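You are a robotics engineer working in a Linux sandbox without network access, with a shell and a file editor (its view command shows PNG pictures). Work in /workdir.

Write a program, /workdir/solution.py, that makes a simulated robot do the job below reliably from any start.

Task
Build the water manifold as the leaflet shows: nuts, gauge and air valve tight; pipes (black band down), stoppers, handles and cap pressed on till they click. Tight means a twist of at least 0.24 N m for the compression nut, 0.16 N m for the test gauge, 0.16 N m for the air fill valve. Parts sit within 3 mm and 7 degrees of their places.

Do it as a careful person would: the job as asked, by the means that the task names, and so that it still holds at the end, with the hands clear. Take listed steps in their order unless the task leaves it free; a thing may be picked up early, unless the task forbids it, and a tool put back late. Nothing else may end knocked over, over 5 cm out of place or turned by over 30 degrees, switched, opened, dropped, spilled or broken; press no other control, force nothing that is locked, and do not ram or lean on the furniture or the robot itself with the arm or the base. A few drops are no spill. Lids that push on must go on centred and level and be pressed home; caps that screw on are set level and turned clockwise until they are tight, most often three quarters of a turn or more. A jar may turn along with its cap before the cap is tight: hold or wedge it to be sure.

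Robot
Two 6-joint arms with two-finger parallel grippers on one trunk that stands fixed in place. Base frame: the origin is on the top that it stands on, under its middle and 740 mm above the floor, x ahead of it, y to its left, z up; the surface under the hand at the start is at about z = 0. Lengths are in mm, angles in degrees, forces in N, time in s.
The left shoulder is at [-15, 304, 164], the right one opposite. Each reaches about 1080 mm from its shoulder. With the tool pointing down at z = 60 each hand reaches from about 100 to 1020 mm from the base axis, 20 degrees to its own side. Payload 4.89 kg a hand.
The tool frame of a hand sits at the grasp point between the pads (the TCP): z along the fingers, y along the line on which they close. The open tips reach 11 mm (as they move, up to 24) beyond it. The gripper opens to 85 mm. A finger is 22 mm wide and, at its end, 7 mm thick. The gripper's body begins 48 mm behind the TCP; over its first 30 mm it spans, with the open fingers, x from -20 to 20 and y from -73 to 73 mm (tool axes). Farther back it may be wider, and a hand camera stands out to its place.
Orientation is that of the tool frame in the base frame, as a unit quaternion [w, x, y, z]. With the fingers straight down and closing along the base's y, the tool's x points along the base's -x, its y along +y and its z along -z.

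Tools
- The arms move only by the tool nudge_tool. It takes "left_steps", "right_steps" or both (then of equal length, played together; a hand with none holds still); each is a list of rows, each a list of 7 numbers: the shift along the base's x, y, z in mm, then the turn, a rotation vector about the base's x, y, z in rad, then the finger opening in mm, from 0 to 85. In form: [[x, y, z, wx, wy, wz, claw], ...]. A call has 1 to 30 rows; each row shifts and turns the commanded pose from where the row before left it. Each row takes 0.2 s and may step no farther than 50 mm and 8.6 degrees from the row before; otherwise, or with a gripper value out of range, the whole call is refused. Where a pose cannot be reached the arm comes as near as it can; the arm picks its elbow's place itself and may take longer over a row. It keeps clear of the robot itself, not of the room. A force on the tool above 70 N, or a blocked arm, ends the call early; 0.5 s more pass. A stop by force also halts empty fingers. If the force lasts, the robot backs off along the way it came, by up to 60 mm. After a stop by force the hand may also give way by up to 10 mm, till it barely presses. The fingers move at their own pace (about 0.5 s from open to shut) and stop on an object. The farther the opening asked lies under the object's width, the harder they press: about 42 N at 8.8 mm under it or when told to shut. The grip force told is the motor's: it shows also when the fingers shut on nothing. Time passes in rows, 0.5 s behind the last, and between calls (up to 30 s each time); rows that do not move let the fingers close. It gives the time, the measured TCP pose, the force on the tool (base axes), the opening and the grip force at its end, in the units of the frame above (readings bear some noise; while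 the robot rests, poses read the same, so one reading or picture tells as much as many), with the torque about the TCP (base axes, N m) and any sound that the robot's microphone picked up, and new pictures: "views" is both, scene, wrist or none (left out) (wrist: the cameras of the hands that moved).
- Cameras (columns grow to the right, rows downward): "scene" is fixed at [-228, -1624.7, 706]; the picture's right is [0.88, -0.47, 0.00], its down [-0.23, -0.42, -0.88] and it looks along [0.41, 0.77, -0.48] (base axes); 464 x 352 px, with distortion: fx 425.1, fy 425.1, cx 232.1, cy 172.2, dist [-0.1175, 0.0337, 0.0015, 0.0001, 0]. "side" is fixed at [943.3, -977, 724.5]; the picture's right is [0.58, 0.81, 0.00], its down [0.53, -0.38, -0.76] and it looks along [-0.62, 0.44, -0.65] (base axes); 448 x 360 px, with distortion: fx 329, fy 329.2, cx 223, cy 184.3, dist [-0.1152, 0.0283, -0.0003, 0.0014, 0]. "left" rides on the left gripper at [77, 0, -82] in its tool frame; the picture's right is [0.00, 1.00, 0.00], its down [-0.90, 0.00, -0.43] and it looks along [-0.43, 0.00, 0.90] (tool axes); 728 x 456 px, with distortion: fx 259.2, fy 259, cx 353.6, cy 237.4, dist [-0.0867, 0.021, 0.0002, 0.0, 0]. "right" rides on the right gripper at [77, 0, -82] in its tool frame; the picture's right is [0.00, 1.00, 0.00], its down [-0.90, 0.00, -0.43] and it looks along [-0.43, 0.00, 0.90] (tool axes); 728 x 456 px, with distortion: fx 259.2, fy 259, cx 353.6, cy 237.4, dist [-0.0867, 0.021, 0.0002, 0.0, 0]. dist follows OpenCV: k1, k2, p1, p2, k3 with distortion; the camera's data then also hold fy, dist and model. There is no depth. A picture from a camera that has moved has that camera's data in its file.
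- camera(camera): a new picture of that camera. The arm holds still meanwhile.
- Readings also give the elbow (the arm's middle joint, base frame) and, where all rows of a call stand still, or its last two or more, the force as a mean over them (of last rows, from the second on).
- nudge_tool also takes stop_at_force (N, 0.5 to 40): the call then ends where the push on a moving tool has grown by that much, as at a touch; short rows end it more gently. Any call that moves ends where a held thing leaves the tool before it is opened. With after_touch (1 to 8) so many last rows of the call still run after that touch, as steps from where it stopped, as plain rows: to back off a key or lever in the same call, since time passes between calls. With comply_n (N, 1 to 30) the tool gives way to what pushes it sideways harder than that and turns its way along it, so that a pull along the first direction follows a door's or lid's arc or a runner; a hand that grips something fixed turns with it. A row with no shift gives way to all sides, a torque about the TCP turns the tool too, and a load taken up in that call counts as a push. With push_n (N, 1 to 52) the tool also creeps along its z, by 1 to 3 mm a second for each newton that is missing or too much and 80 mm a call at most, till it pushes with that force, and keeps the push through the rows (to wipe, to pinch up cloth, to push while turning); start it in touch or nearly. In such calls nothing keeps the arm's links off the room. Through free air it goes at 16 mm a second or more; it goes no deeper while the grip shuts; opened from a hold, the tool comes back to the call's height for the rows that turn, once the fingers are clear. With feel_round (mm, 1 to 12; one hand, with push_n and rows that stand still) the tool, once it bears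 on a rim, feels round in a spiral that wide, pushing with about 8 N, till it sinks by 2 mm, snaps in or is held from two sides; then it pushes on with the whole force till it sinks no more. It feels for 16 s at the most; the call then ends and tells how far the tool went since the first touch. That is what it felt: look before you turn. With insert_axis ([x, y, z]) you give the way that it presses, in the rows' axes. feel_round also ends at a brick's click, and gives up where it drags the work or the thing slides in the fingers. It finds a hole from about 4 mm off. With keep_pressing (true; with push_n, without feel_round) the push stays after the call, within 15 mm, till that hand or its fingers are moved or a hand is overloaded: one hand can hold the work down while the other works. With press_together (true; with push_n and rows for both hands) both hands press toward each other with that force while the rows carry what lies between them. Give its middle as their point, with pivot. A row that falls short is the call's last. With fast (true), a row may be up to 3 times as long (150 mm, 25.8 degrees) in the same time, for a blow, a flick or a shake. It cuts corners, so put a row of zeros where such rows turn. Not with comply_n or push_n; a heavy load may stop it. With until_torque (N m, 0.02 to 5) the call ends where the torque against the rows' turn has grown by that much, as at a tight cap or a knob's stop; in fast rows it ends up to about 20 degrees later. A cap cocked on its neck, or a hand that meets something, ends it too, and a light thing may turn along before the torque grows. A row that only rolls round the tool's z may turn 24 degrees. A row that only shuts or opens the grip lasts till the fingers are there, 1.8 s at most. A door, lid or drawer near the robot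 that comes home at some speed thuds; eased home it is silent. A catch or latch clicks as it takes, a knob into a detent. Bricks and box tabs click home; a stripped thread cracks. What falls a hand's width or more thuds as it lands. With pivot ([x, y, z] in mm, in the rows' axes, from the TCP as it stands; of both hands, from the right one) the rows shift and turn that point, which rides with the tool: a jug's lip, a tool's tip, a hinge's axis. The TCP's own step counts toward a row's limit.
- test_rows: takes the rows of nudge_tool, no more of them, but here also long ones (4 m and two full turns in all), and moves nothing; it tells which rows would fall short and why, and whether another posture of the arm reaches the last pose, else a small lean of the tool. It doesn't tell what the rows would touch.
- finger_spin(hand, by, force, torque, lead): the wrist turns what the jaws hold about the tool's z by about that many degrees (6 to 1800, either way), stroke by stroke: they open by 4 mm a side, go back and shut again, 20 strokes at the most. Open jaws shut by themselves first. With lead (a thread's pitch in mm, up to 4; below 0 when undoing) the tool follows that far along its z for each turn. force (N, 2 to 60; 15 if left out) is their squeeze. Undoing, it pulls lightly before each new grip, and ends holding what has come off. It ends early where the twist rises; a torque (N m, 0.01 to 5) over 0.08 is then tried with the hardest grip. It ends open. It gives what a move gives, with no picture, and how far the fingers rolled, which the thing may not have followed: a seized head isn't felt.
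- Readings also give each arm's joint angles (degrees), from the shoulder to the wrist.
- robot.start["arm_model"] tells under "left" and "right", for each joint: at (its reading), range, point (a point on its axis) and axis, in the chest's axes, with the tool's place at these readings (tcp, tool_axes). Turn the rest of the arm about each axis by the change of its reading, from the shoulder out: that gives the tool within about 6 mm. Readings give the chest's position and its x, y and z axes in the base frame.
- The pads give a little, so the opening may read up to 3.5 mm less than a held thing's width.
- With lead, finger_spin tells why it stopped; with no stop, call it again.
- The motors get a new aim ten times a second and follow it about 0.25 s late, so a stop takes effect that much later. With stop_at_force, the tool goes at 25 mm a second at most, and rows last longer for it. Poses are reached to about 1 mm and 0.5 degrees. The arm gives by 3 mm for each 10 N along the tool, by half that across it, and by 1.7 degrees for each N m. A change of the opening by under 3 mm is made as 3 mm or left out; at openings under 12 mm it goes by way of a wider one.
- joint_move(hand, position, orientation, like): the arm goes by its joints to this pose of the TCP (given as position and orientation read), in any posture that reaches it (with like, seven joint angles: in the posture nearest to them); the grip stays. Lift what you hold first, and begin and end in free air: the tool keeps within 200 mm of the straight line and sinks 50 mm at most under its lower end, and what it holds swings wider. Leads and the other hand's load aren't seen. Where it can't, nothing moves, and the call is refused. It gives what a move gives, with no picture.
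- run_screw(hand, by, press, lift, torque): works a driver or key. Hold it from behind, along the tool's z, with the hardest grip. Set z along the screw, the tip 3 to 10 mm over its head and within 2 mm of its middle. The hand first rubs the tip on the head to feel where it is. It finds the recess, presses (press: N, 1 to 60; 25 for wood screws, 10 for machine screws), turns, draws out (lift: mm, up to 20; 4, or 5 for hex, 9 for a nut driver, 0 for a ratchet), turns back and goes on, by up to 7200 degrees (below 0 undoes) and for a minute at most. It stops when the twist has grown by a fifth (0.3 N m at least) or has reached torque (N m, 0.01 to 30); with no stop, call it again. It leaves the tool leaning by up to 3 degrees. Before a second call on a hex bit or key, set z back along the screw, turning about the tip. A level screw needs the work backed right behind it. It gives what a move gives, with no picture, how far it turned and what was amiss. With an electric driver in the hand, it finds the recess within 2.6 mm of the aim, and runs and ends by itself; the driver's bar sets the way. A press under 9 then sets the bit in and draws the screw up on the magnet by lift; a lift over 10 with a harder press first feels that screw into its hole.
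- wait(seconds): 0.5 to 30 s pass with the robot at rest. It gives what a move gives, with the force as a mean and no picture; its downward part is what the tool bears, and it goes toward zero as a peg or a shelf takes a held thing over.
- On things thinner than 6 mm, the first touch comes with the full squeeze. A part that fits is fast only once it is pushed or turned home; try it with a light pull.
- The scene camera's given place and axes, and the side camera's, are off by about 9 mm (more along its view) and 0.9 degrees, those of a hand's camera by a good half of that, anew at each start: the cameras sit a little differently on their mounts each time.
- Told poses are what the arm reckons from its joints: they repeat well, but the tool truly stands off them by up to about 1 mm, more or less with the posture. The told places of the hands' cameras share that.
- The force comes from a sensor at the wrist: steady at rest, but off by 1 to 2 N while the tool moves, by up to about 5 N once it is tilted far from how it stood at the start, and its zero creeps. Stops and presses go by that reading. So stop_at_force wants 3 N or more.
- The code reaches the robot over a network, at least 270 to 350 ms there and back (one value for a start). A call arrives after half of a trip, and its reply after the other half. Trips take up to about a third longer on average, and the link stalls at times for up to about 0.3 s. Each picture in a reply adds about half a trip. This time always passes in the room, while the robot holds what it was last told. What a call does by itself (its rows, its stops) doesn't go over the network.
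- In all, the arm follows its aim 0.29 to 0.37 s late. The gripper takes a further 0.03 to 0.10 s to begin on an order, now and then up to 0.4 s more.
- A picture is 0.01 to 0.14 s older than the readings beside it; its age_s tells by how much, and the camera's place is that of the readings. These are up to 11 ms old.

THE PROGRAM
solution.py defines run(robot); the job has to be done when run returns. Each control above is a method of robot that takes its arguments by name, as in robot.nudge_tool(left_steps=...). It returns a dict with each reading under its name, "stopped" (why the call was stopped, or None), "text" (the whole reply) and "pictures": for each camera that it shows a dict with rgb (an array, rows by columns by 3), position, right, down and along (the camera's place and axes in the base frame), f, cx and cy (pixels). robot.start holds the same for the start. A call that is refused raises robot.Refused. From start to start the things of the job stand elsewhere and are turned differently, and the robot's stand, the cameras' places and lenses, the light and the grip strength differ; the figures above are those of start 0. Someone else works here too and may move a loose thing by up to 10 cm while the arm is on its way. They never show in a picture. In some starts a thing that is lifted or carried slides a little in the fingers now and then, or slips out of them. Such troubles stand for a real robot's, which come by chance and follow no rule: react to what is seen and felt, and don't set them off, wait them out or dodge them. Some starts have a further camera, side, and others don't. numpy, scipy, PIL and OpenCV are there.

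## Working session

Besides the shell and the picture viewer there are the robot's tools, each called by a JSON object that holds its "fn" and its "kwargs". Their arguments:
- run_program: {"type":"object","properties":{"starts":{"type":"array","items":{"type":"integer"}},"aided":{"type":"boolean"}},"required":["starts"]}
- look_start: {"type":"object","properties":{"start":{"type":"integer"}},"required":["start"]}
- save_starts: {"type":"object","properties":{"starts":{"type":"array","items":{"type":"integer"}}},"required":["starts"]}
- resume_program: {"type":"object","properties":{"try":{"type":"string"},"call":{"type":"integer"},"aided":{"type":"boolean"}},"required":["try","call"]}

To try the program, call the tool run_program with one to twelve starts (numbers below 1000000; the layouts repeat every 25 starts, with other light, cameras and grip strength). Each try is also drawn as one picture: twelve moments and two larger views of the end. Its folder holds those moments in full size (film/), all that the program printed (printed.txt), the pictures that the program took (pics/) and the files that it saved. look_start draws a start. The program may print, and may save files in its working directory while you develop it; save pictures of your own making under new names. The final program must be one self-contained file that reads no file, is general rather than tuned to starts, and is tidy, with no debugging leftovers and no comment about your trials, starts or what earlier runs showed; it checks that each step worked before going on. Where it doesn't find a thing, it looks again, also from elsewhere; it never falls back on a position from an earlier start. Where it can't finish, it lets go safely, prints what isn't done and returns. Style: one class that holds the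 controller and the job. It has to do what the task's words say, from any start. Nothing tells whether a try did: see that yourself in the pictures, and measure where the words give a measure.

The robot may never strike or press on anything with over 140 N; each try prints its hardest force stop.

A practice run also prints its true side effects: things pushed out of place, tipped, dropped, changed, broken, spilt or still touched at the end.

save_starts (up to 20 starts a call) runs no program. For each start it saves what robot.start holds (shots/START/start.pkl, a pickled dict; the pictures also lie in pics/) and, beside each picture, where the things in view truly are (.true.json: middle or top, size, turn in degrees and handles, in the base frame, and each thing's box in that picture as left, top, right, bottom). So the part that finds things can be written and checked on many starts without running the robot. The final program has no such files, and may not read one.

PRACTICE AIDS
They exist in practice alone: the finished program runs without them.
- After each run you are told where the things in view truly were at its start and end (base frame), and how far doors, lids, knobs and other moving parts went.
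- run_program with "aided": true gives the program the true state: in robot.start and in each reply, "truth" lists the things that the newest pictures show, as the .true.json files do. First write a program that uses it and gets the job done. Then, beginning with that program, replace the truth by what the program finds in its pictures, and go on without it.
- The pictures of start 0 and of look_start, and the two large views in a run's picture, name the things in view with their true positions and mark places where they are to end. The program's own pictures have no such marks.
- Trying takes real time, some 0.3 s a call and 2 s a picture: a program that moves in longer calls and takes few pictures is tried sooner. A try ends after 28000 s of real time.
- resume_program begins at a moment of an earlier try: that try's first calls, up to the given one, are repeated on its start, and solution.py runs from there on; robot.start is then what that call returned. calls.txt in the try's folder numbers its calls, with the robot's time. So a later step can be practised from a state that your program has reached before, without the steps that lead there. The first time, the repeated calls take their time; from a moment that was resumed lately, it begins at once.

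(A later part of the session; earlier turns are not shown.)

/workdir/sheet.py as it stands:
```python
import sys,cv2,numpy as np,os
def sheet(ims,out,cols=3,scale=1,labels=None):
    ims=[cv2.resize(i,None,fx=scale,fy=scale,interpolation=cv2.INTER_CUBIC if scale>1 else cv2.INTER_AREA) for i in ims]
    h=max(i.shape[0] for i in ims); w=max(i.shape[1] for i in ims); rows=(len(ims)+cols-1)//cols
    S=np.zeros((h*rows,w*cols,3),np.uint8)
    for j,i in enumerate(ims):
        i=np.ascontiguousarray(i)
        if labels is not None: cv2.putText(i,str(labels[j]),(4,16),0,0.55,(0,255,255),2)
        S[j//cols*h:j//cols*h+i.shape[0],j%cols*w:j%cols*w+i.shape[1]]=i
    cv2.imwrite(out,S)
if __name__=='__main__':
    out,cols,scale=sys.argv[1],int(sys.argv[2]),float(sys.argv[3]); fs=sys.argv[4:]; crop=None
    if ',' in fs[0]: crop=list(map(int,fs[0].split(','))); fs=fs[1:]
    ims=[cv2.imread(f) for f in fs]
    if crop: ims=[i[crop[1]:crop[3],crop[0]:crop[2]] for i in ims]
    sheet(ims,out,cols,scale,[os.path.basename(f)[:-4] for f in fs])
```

View /workdir/tmp/a.png

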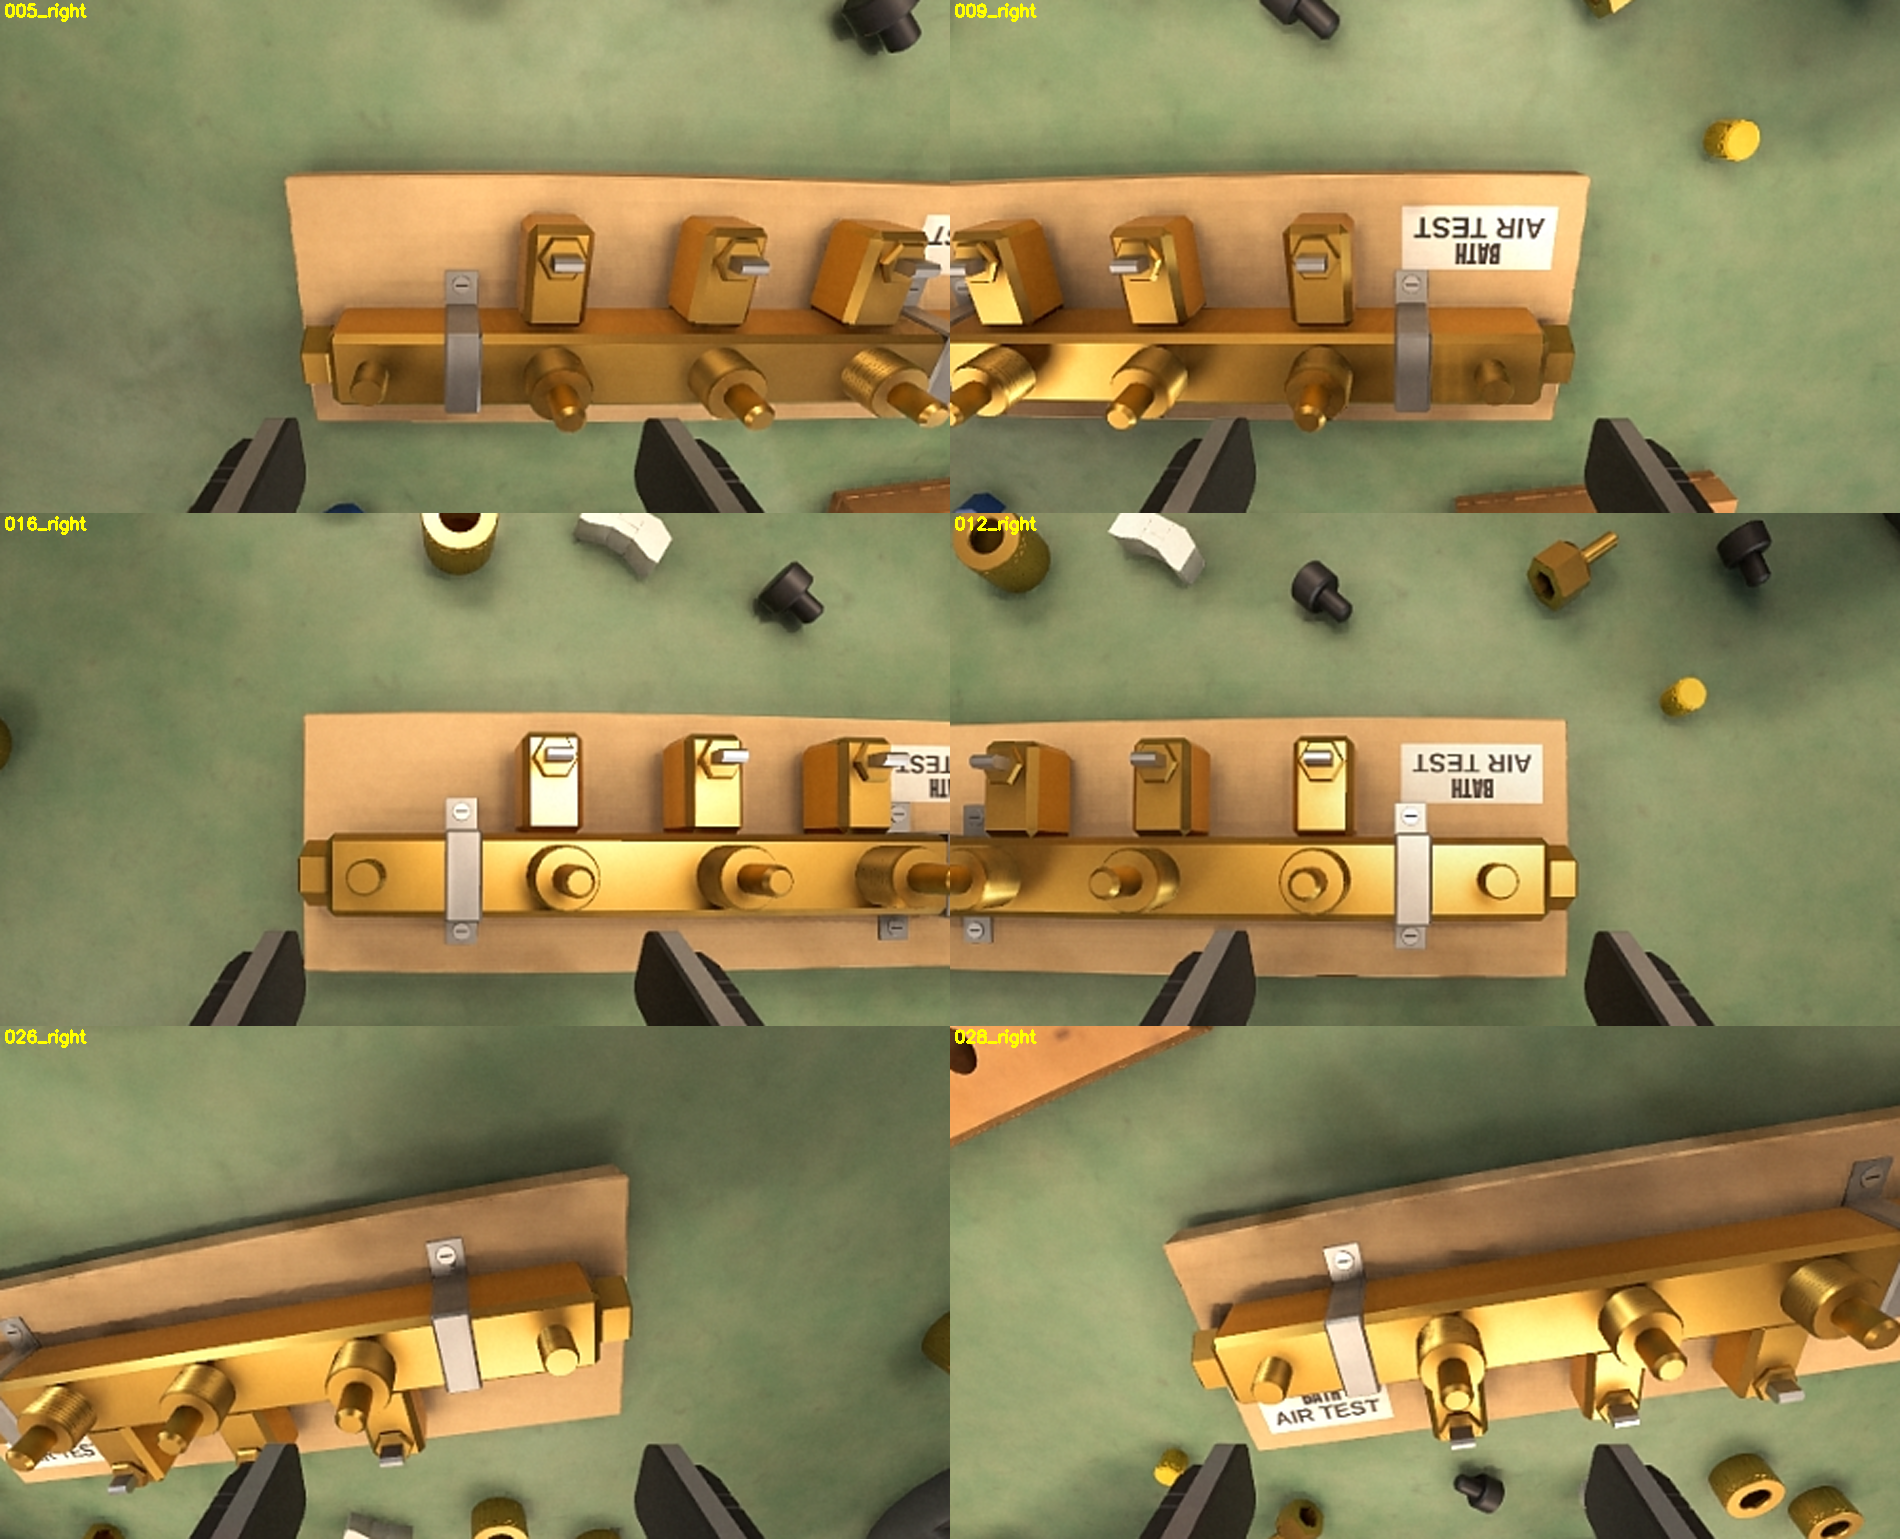

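View /workdir/tmp/b.png

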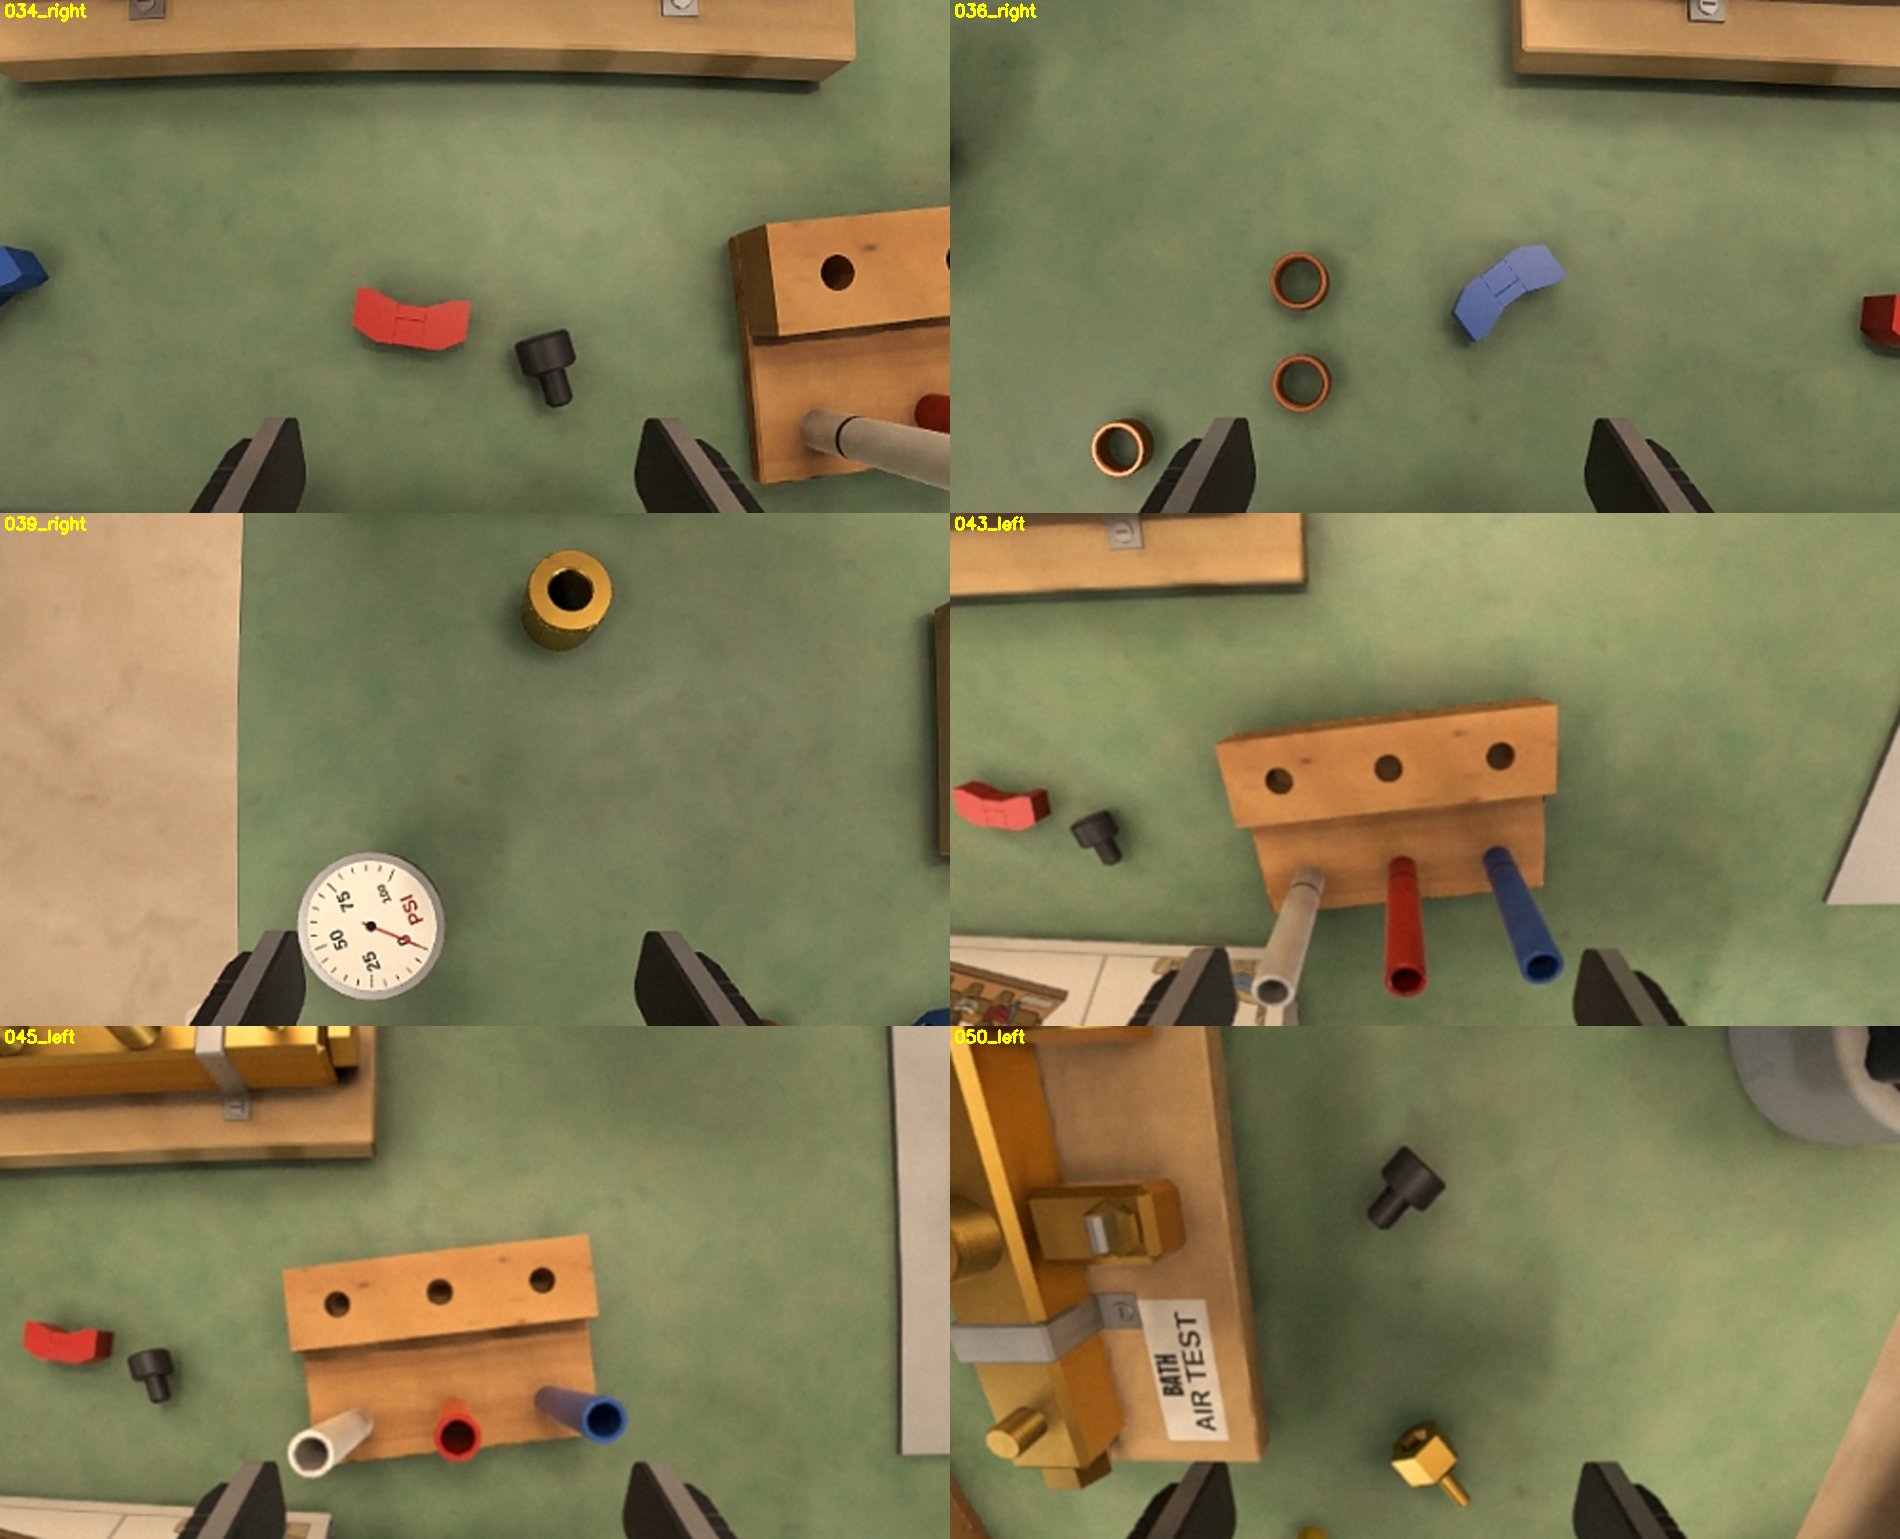

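```bash
cd /workdir; mkdir -p dev; cat > dev/geo.py <<'E'
import numpy as np, cv2, pickle
from scipy.spatial.transform import Rotation as Rot
from scipy.optimize import least_squares
class Cam:
    def __init__(s,p,corr=np.zeros(6)):
        s.p=p; s.rgb=p['rgb']; R=np.array([p['right'],p['down'],p['along']]).T
        u,_,vt=np.linalg.svd(R); s.R0=u@vt; s.t0=np.array(p['position'],float)
        s.K=np.array([[p['f'],0,p['cx']],[0,p['fy'],p['cy']],[0,0,1]]); s.D=np.array(p['dist'],float); s.set(corr)
    def set(s,c):
        s.R=s.R0@Rot.from_rotvec(c[3:6]).as_matrix(); s.t=s.t0+s.R0@c[:3]; return s
    def proj(s,X):
        c=(np.asarray(X,float)-s.t)@s.R; x=c[...,0]/c[...,2]; y=c[...,1]/c[...,2]; r2=x*x+y*y; k1,k2,p1,p2,k3=s.D
        g=1+r2*(k1+r2*(k2+r2*k3))
        return np.stack([s.K[0,0]*(x*g+2*p1*x*y+p2*(r2+2*x*x))+s.K[0,2],s.K[1,1]*(y*g+p1*(r2+2*y*y)+2*p2*x*y)+s.K[1,2]],-1)
    def rays(s,uv):
        n=cv2.undistortPointsIter(np.asarray(uv,float).reshape(-1,1,2),s.K,s.D,None,None,(3,30,1e-9)).reshape(-1,2)
        d=np.c_[n,np.ones(len(n))]@s.R.T; return d/np.linalg.norm(d,axis=1,keepdims=True)
    def on(s,uv,z):
        d=s.rays(uv); return s.t+d*((z-s.t[2])/d[:,2])[:,None]
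    def ortho(s,o,ex,ey,w,h):
        i,j=np.meshgrid(np.arange(w),np.arange(h)); X=np.array(o)+i[...,None]*np.array(ex)+j[...,None]*np.array(ey)
        uv=s.proj(X).astype(np.float32); return cv2.remap(s.rgb,uv[...,0],uv[...,1],cv2.INTER_CUBIC)
def tri(cams,uvs):
    A=np.zeros((3,3)); b=np.zeros(3)
    for c,uv in zip(cams,uvs):
        d=c.rays([uv])[0]; M=np.eye(3)-np.outer(d,d); A+=M; b+=M@c.t
    return np.linalg.solve(A,b)
E
cat > dev/ba.py <<'E'
import sys; sys.path.insert(0,'/workdir/dev')
from geo import *
def calibrate(cams):
    sift=cv2.SIFT_create(contrastThreshold=0.008); F=[]
    for c in cams:
        g=cv2.resize(cv2.cvtColor(c.rgb,cv2.COLOR_RGB2GRAY),None,fx=2,fy=2,interpolation=cv2.INTER_CUBIC)
        m=np.zeros_like(g); m[10:550]=255
        k,d=sift.detectAndCompute(g,m); F.append(((np.array([p.pt for p in k])-0.25+0.5)/2-0.5,d))
    pairs=[]
    for i in range(len(cams)):
        for j in range(i):
            if np.linalg.norm(cams[i].t-cams[j].t)<20: continue
            m=[a for a,b in cv2.BFMatcher().knnMatch(F[i][1],F[j][1],k=2) if a.distance<0.7*b.distance]
            if m: pairs.append([i,j,F[i][0][[a.queryIdx for a in m]],F[j][0][[a.trainIdx for a in m]]])
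    def res(x):
        for c in cams: c.set(x)
        out=[]
        for i,j,a,b in pairs:
            da,db=cams[i].rays(a),cams[j].rays(b); t=cams[j].t-cams[i].t; t=t/np.linalg.norm(t)
            e=np.sum(np.cross(da,db)*t,1); n=np.sqrt(np.sum(np.cross(da,t)**2,1)+np.sum(np.cross(db,t)**2,1))
            out.append(259*e/n)
        return np.concatenate(out)
    x=np.zeros(6)
    for sc in (3,1,0.4):
        x=least_squares(res,x,loss='cauchy',f_scale=sc,x_scale=[1,1,1,.005,.005,.005]).x
    r=res(x); print(len(r),np.median(abs(r)),np.round(x[:3],2),np.round(np.degrees(x[3:]),2))
    return x
if __name__=='__main__':
    shots=pickle.load(open('runs/003_start1/shots.pkl','rb'))
    cams=[Cam(p) for h,p,r in shots if h=='right']
    x=calibrate(cams); np.save('tmp/corr3.npy',x)
    M=np.array([278,10,0.]); ex=np.array([0,-1.,0]); ey=np.array([1.,0,0])
    import sheet
    ims=[]
    for z in (14,16,18,20):
        a=[cams[k].ortho(M-180*ex+70*ey+[0,0,z],ex/4,-ey/4,1440,560).astype(float) for k in (5,9)]
        ims.append(np.uint8((a[0]+a[1])/2)[:,700:,::-1])
    sheet.sheet(ims,'tmp/a.png',2)
E
PYTHONPATH=. python3 dev/ba.py
```

```text
Traceback (most recent call last):
  File "/workdir/dev/ba.py", line 2, in <module>
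    from geo import *
  File "/workdir/dev/geo.py", line 1, in <module>
    import numpy as np, cv2, pickle
ModuleNotFoundError: No module named 'cv2'
```

View /workdir/tmp/a.png

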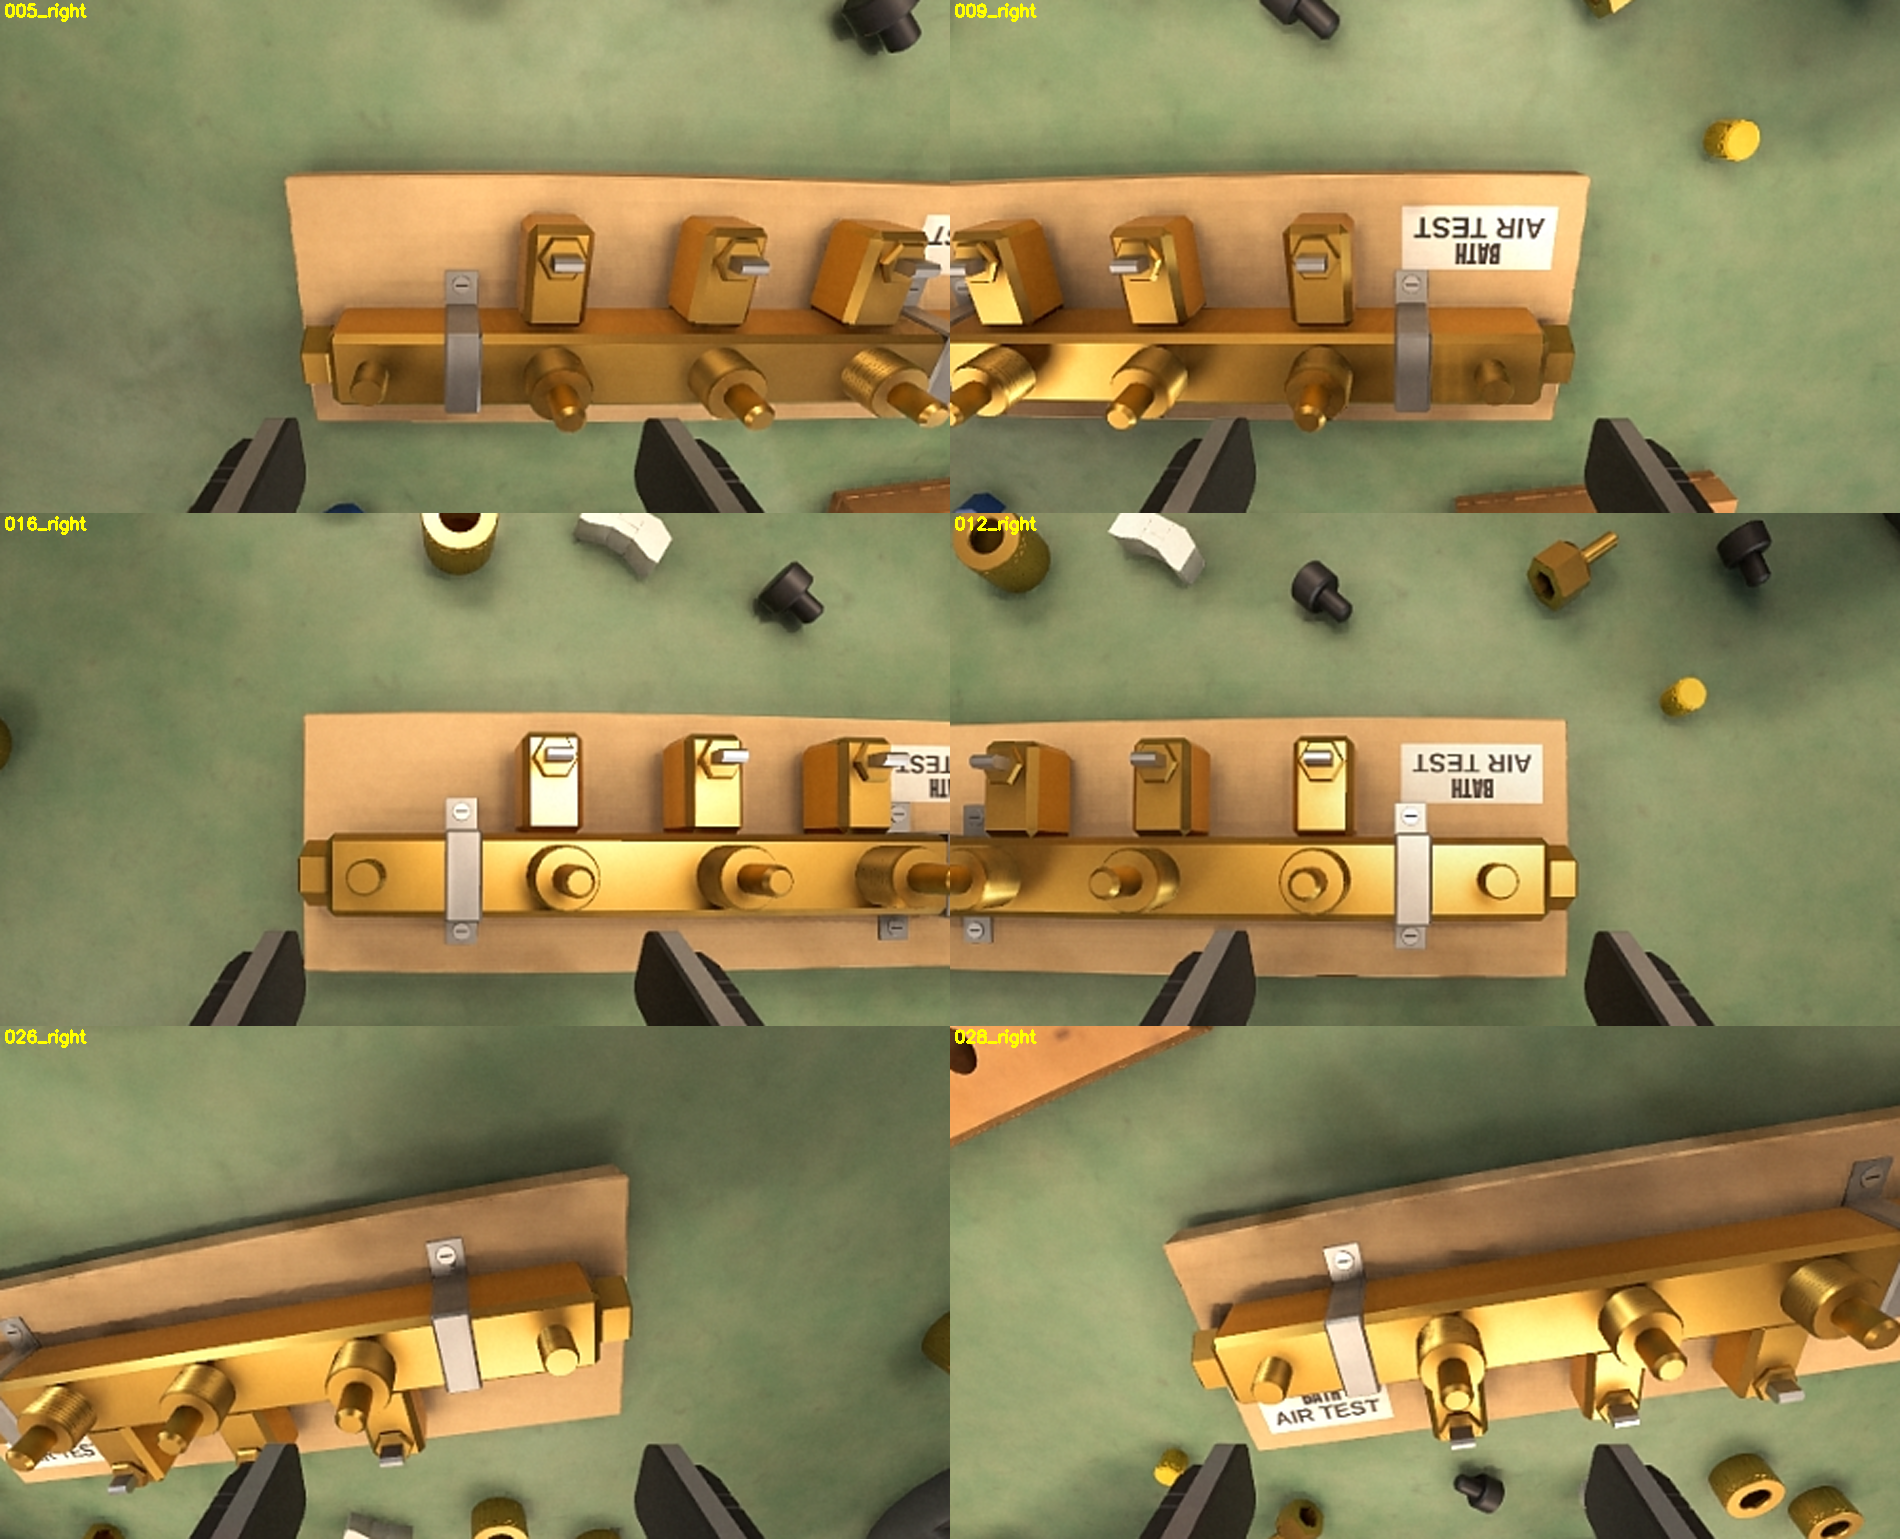

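```bash
cd /workdir; echo $PYTHONPATH; cp sheet.py dev/; python3 dev/ba.py
```

```text
6079 20.678048642075147 [-5.22  2.1  -6.35] [ 0.13 -0.52 -0.08]
```

```bash
cd /workdir; sed -i 's/print(len(r),np.median(abs(r))/print(len(r),(abs(r)<1).sum(),np.median(abs(r[abs(r)<1]))/' dev/ba.py; cat >> dev/ba.py <<'E'
    c=cams[5]
    ims=[]
    for z in (48,64,84):
        a=[cams[k].ortho(M-180*ex+70*ey+[0,0,z],ex/4,-ey/4,1440,560) for k in (5,9)]
E
python3 dev/ba.py
```

```text
6079 1996 0.14530680333829077 [-5.22  2.1  -6.35] [ 0.13 -0.52 -0.08]
```

```bash
cd /workdir; cat > dev/m1.py <<'E'
from geo import *; import sheet
shots=pickle.load(open('runs/003_start1/shots.pkl','rb')); x=np.load('tmp/corr3.npy')
cams=[Cam(p,x) for h,p,r in shots if h=='right']
M=np.array([278,10,0.]); ex=np.array([0,-1.,0]); ey=np.array([1.,0,0]); B=np.array([ex,ey,[0,0,1]])
def px(k,u,v):  # sheet coords -> px
    col,row=k; return [(u-950*col+.5)/1.9-.5+120,(v-513*row+.5)/1.9-.5+60]
V={0:(0,0),2:(1,0),5:(0,1),3:(1,1),9:(0,2),10:(1,2)}
def T(name,**o):
    ks=[int(k[1:]) for k in o]; uv=[px(V[k],*o['v%d'%k]) for k in ks]
    X=tri([cams[k] for k in ks],uv); print(name,np.round(B@(X-M),1),[np.round(np.linalg.norm(cams[k].proj(X)-u),1) for k,u in zip(ks,uv)])
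T('barb+',v0=(569,420),v5=(578,883),v9=(350,1418))
T('barb0',v0=(760,418),v5=(779,882),v9=(174,1443),v2=(1119,417),v3=(1100,883),v10=(1674,1367))
T('barb-',v2=(1310,419),v3=(1302,885),v10=(1458,1399))
T('stud+',v0=(366,390),v5=(365,878),v9=(562,1358))
T('stud-',v2=(1497,389),v3=(1499,881),v10=(1267,1386))
T('stem+',v0=(569,265),v5=(561,753),v9=(391,1459))
T('stem0',v0=(755,268),v5=(735,756),v2=(1124,266),v3=(1143,758),v10=(1625,1418))
T('stem-',v2=(1310,263),v3=(1317,757),v10=(1462,1441))
T('screw+ front',v0=(461,286),v5=(462,811))
T('screw+ back',v5=(461,932),v9=(446,1255))
T('screw- back',v3=(1410,936),v10=(1343,1261))
T('corner+f',v0=(286,178),v5=(304,715))
T('corner+b',v0=(318,419),v5=(304,969),v9=(628,1177))
T('corner-f',v2=(1588,178),v3=(1565,720),v10=(1257,1449))
T('corner-b',v2=(1553,419),v3=(1565,975),v10=(1166,1244))
T('bar+ f',v0=(333,344),v5=(331,840),v9=(597,1352))
T('strap top',v0=(464,337),v5=(463,833),v9=(459,1391))
T('valve top',v0=(560,232),v5=(555,740))
T('boss+',v0=(561,389),v5=(567,881),v9=(357,1385))
ims=[]
for k,z,o in ((5,18,0),(3,18,-180)):
    im=np.ascontiguousarray(cams[k].ortho(M+o*ex+70*ey+[0,0,z],ex/5,-ey/5,900,700)[:,:,::-1])
    for g in range(0,900,50): cv2.line(im,(g,0),(g,700),(255,255,0),1); cv2.putText(im,str(o+g//5),(g,10),0,.35,(0,0,0))
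    for g in range(0,700,50): cv2.line(im,(0,g),(900,g),(255,255,0),1); cv2.putText(im,str(70-g//5),(0,g),0,.35,(0,0,0))
    ims.append(im)
sheet.sheet(ims[::-1],'tmp/a.png',2)
E
python3 dev/m1.py
```

```text
barb+ [65.3 12.4 81.2] [np.float64(0.5), np.float64(0.4), np.float64(0.2)]
barb0 [ 1.2 11.8 82.7] [np.float64(1.1), np.float64(1.5), np.float64(1.2), np.float64(0.8), np.float64(0.4), np.float64(1.8)]
barb- [-64.3  11.8  82.5] [np.float64(1.2), np.float64(0.6), np.float64(0.9)]
stud+ [135.8  11.9  63.4] [np.float64(0.1), np.float64(0.9), np.float64(0.9)]
stud- [-130.1   12.2   61.8] [np.float64(0.7), np.float64(0.8), np.float64(0.2)]
stem+ [ 65.  -33.2  56. ] [np.float64(0.1), np.float64(0.2), np.float64(0.2)]
stem0 [  0.6 -33.   57.2] [np.float64(0.8), np.float64(0.9), np.float64(1.1), np.float64(0.4), np.float64(1.2)]
stem- [-64.2 -33.4  55.6] [np.float64(0.3), np.float64(0.4), np.float64(0.2)]
screw+ front [100.5 -14.1  23.6] [np.float64(0.3), np.float64(0.3)]
screw+ back [100.7  38.1  22.8] [np.float64(0.2), np.float64(0.2)]
screw- back [-99.2  38.   22.8] [np.float64(0.1), np.float64(0.1)]
corner+f [170.1 -57.5  18.4] [np.float64(0.5), np.float64(0.4)]
corner+b [170.1  55.7  19.3] [np.float64(0.8), np.float64(0.5), np.float64(0.6)]
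corner-f [-168.8  -57.3   18.6] [np.float64(0.4), np.float64(0.3), np.float64(0.5)]
corner-b [-168.8   56.5   17.5] [np.float64(1.3), np.float64(0.3), np.float64(1.8)]
bar+ f [151.1   0.   47.4] [np.float64(1.8), np.float64(2.1), np.float64(1.6)]
strap top [99.7 -4.4 53. ] [np.float64(0.6), np.float64(1.2), np.float64(1.6)]
valve top [ 64.9 -41.   41.4] [np.float64(1.3), np.float64(1.2)]
boss+ [64.5 12.2 62.7] [np.float64(0.8), np.float64(1.1), np.float64(0.5)]
```

```bash
cd /workdir; cat > dev/rob.py <<'E'
import numpy as np, pickle, time, re
from scipy.spatial.transform import Rotation as Rot
def quat(q): return Rot.from_quat([q[1],q[2],q[3],q[0]]).as_matrix()
def down(yaw,tilt=0): return Rot.from_euler('z',yaw,degrees=True).as_matrix()@np.diag([-1.,1,-1])@Rot.from_euler('y',tilt,degrees=True).as_matrix()
STD=re.compile(r'^(clock|left_|right_|chest|left joints|right joints)')
class Rob:
    def __init__(s,robot,h='right'):
        s.robot=robot; s.r=robot.start; s.h=h; s.gap={k:min(85,s.r[k+'_finger_gap']) for k in('left','right')}; s.shots=[]; s.n=0
        for k in s.gap:
            if s.r[k+'_gripper_force']>5: s.gap[k]=0
    def pos(s): return np.array(s.r[s.h+'_position'])
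    def rot(s): return quat(s.r[s.h+'_orientation'])
    def call(s,name,tag='',**kw):
        t=time.time(); r=getattr(s.robot,name)(**kw); s.r=r; h=s.h; s.n+=1
        extra=' | '.join(l for l in r['text'].split('\n') if not STD.match(l))
        print(s.n,tag,r['clock'],r[h+'_position'],'F',r[h+'_contact_force'],'T',r[h+'_torque'],'g',r[h+'_finger_gap'],r[h+'_gripper_force'],f'({time.time()-t:.1f}s)',extra[:500],flush=True)
        return r
    def rows(s,rows,tag='',**kw):
        rows=[[float(x) for x in r] for r in rows]; s.gap[s.h]=rows[-1][6]
        return s.call('nudge_tool',tag,**{s.h+'_steps':rows},**kw)
    def by(s,d,w=(0,0,0),gap=None,step=45,hold=0,tag='',**kw):
        gap=s.gap[s.h] if gap is None else gap; d=np.array(d,float); w=np.array(w,float)
        n=int(max(np.linalg.norm(d)/step,np.degrees(np.linalg.norm(w))/8.4))+1
        rows=[[*d/n,*w/n,gap]]*n+[[0]*6+[gap]]*hold
        for k in range(0,len(rows),30): r=s.rows(rows[k:k+30],tag,**kw)
        return r
    def go(s,p,R=None,**kw):
        w=np.zeros(3) if R is None else Rot.from_matrix(R@s.rot().T).as_rotvec()
        return s.by(np.array(p)-s.pos(),w,**kw)
    def grip(s,g,**kw): return s.rows([[0]*6+[g]],'grip',**kw)
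    def shot(s,h=None):
        h=h or s.h; r=s.robot.camera(camera=h); s.n+=1; s.shots.append((h,r['pictures'][h],{k:v for k,v in s.r.items() if k!='pictures'}))
        s.truth=r.get('truth'); pickle.dump(s.shots,open('shots.pkl','wb'))
    def tell(s,word):
        for t in s.truth or []:
            if word in t['name']: print('   truth',t['name'],t['centre'],t['yaw'],t['tilt'])
    def view(s,target,yaw,tilt,dist):
        R=down(yaw,tilt); cam=np.array(target)-R@np.array([-0.43,0,0.9])*dist
        s.go(cam-R@np.array([77,0,-82.]),R); s.shot()
E
cat > solution.py <<'E'
import sys; sys.path.insert(0,'/workdir/dev')
from rob import *
def run(robot):
    b=Rob(robot,'left'); b.go([400,500,330],down(0))
    b.h='right'; b.go([380,-320,250],down(0))
    b.call('wait',seconds=0.5); b.by([0,0,0]); b.by([0,0,-150]); b.by([0,0,0]); b.by([0.3,0,0]); b.by([0.3,0,0]); b.by([0,0,0],hold=3)
    b.go([380,-260,60],down(0))
    for g in (85,60,40,20,0): b.grip(g); b.shot()
    b.by([0,0,-45],step=3,stop_at_force=4,tag='touch table'); b.by([0,0,0],hold=2); b.by([0,0,1]); b.by([0,0,1]); b.by([0,0,1])
    b.go([380,-260,200],gap=40)
    b.go([477,171,200]); b.go([477,171,130]); b.shot(); b.go([477,171,85]); b.grip(0); b.shot()
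    b.by([0,0,10],step=3,tag='pull'); b.by([0,0,100]); b.shot(); b.tell('white pex')
    b.go([290,9.5,200]); b.go([290,9.5,166],hold=2); b.shot(); b.tell('white pex')
    p=b.pos()
    for dx,dy in ((4,0),(2.5,0),(1.5,0),(0,2.5),(0,1.5),(0,0)):
        b.go([290+dx,9.5+dy,166],down(0)); b.by([0,0,-15],step=2,stop_at_force=5,tag=f'try {dx} {dy}')
        b.go([*b.pos()[:2],166])
    b.by([0,0,-30],step=2,stop_at_force=5,tag='in'); b.shot(); b.tell('white pex')
    for k in range(8):
        r=b.by([0,0,-2],hold=2,tag='press')
        if r['right_contact_force'][2]>45: break
    b.shot(); b.tell('white pex')
    b.grip(31); b.by([0,0,-40],step=3,stop_at_force=4,tag='palm'); b.shot()
    b.by([0,0,100]); b.shot(); b.tell('white pex')
E
```

```text
(no output)
```

{"fn": "run_program", "kwargs": {"starts": [1], "aided": true}}

```text
start 1: the program ran to its end; ended at 107 s after 72 calls; force stops 0; side effects: none; picture: runs/004_start1/film.png
truly, at the start (base frame, mm): water manifold middle [278.0, 10.0, 42.0], turned -90.0 degrees; compression ring middle [486.0, -316.0, 5.0], turned -98.0 degrees; compression ring middle [420.0, -244.0, 5.0], turned -83.0 degrees; compression ring middle [459.0, -243.0, 5.0], turned 112.0 degrees; red pex pipe middle [471.0, 221.0, 53.0], turned -83.0 degrees; compression nut middle [130.0, -91.0, 11.0], turned -138.0 degrees; pipe stopper middle [160.0, 71.0, 11.0], turned 48.0 degrees; red valve handle middle [436.0, 11.0, 7.0], turned -97.0 degrees; white pex pipe middle [477.0, 171.0, 53.0], turned -83.0 degrees; compression nut middle [86.0, -153.0, 11.0], turned 15.0 degrees; pipe stopper middle [136.0, 276.0, 11.0], turned 22.0 degrees; white valve handle middle [128.0, -12.0, 7.0], turned 59.0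 degrees; blue pex pipe middle [466.0, 271.0, 53.0], turned -83.0 degrees; compression nut middle [227.0, -336.0, 11.0], turned -5.0 degrees; pipe stopper middle [454.0, 63.0, 11.0], turned 17.0 degrees; blue valve handle middle [423.0, -166.0, 7.0], turned 127.0 degrees
truly, at the end (base frame, mm): water manifold middle [278.0, 10.0, 42.0], turned -90.0 degrees; compression ring middle [486.0, -316.0, 5.0], turned -98.0 degrees; compression ring middle [420.0, -244.0, 5.0], turned -83.0 degrees; compression ring middle [459.0, -243.0, 5.0], turned 112.0 degrees; red pex pipe middle [472.0, 221.0, 53.0], turned -83.0 degrees; compression nut middle [130.0, -91.0, 11.0], turned -138.0 degrees; pipe stopper middle [160.0, 71.0, 11.0], turned 48.0 degrees; red valve handle middle [436.0, 11.0, 7.0], turned -97.0 degrees; white pex pipe middle [290.0, 10.0, 114.0], turned -87.0 degrees; compression nut middle [86.0, -153.0, 11.0], turned 15.0 degrees; pipe stopper middle [136.0, 276.0, 11.0], turned 22.0 degrees; white valve handle middle [128.0, -12.0, 7.0], turned 59.0 degrees; blue pex pipe middle [466.0, 271.0, 53.0], turned -83.0 degrees; compression nut middle [227.0, -336.0, 11.0], turned -5.0 degrees; pipe stopper middle [454.0, 63.0, 11.0], turned 17.0 degrees; blue valve handle middle [423.0, -166.0, 7.0], turned 127.0 degrees
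s on the row's line, as far along as the tool got
50  72.4 [290.3, 11.9, 166.5] F [0.0, 0.6, -0.4] T [-0.07, 0.0, -0.01] g 15.1 73.7 (3.3s) 
51  73.6 [289.8, 10.9, 165.2] F [-0.1, 0.4, 0.1] T [-0.06, -0.02, 0.01] g 15.1 73.7 (3.0s) 
52 try 0 1.5 75.6 [289.7, 10.7, 158.6] F [-0.4, 0.1, 0.2] T [-0.08, 0.0, 0.01] g 15.1 73.3 (5.3s) stopped in row 6 (right hand): the force on the tool changed by as much as was asked; the commanded pose now lies on the row's line, as far along as the tool got
53  76.9 [289.8, 10.6, 166.4] F [-0.7, 0.6, -1.0] T [-0.08, -0.11, -0.01] g 15.1 74.0 (3.8s) 
54  78.1 [289.4, 9.9, 166.3] F [-0.2, -0.1, -0.6] T [0.01, -0.02, 0.0] g 15.1 73.9 (2.9s) 
55 try 0 0 80.8 [290.0, 9.8, 150.5] F [-0.2, 0.2, 0.0] T [-0.06, 0.05, 0.02] g 15.1 73.2 (6.9s) 
56  82.0 [290.0, 9.7, 166.3] F [0.2, 0.5, -1.0] T [-0.08, 0.04, 0.0] g 15.1 74.0 (4.1s) 
57 in 85.4 [289.9, 10.0, 145.7] F [0.4, 0.5, 1.0] T [-0.04, 0.05, 0.01] g 15.1 74.3 (10.3s) stopped in row 13 (right hand): the force on the tool changed by as much as was asked; the commanded pose now lies on the row's line, as far along as the tool got
   truth white pex pipe [291.0, 10.0, 114.0] -86.0 1
59 press 87.6 [290.0, 10.2, 145.7] F [-0.1, -0.1, 5.1] T [-0.07, 0.12, 0.01] g 15.1 73.9 (6.1s) 
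60 press 89.2 [290.0, 10.4, 145.6] F [-1.5, -1.0, 10.6] T [-0.13, 0.13, 0.02] g 15.1 73.3 (5.3s) 
61 press 90.8 [289.9, 10.2, 145.6] F [-0.9, -0.3, 14.9] T [-0.08, 0.17, 0.02] g 15.1 73.8 (5.0s) 
62 press 92.4 [290.3, 10.6, 145.5] F [-2.8, -2.6, 20.5] T [-0.23, 0.27, 0.02] g 15.1 74.0 (5.0s) 
63 press 94.0 [290.2, 10.5, 145.5] F [-2.6, -2.1, 25.2] T [-0.19, 0.27, 0.02] g 15.1 73.3 (5.4s) 
64 press 95.6 [290.3, 10.5, 145.5] F [-3.3, -2.3, 30.3] T [-0.24, 0.27, 0.02] g 15.1 73.8 (5.5s) 
65 press 97.2 [290.4, 10.6, 145.4] F [-3.8, -3.2, 34.9] T [-0.26, 0.34, 0.02] g 15.1 73.5 (5.4s) 
66 press 98.8 [290.7, 10.7, 145.2] F [-4.1, -3.9, 39.9] T [-0.32, 0.38, 0.03] g 15.1 73.9 (5.4s) 
   truth white pex pipe [291.0, 11.0, 114.0] -87.0 1
68 grip 101.6 [290.7, 10.6, 145.6] F [0.7, -0.1, 0.5] T [0.02, 0.1, 0.01] g 31.0 0.1 (7.2s) 
69 palm 104.2 [290.7, 10.3, 111.0] F [0.4, 0.0, 1.1] T [0.02, 0.06, 0.02] g 31.0 0.1 (5.5s) stopped in row 9 (right hand): the force on the tool changed by as much as was asked; the commanded pose now lies on the row's line, as far along as the tool got
71  106.3 [290.3, 9.6, 211.1] F [-0.2, 0.1, -0.6] T [-0.02, -0.04, 0.01] g 31.0 0.0 (3.8s) 
   truth white pex pipe [290.0, 10.0, 114.0] -87.0 0
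```

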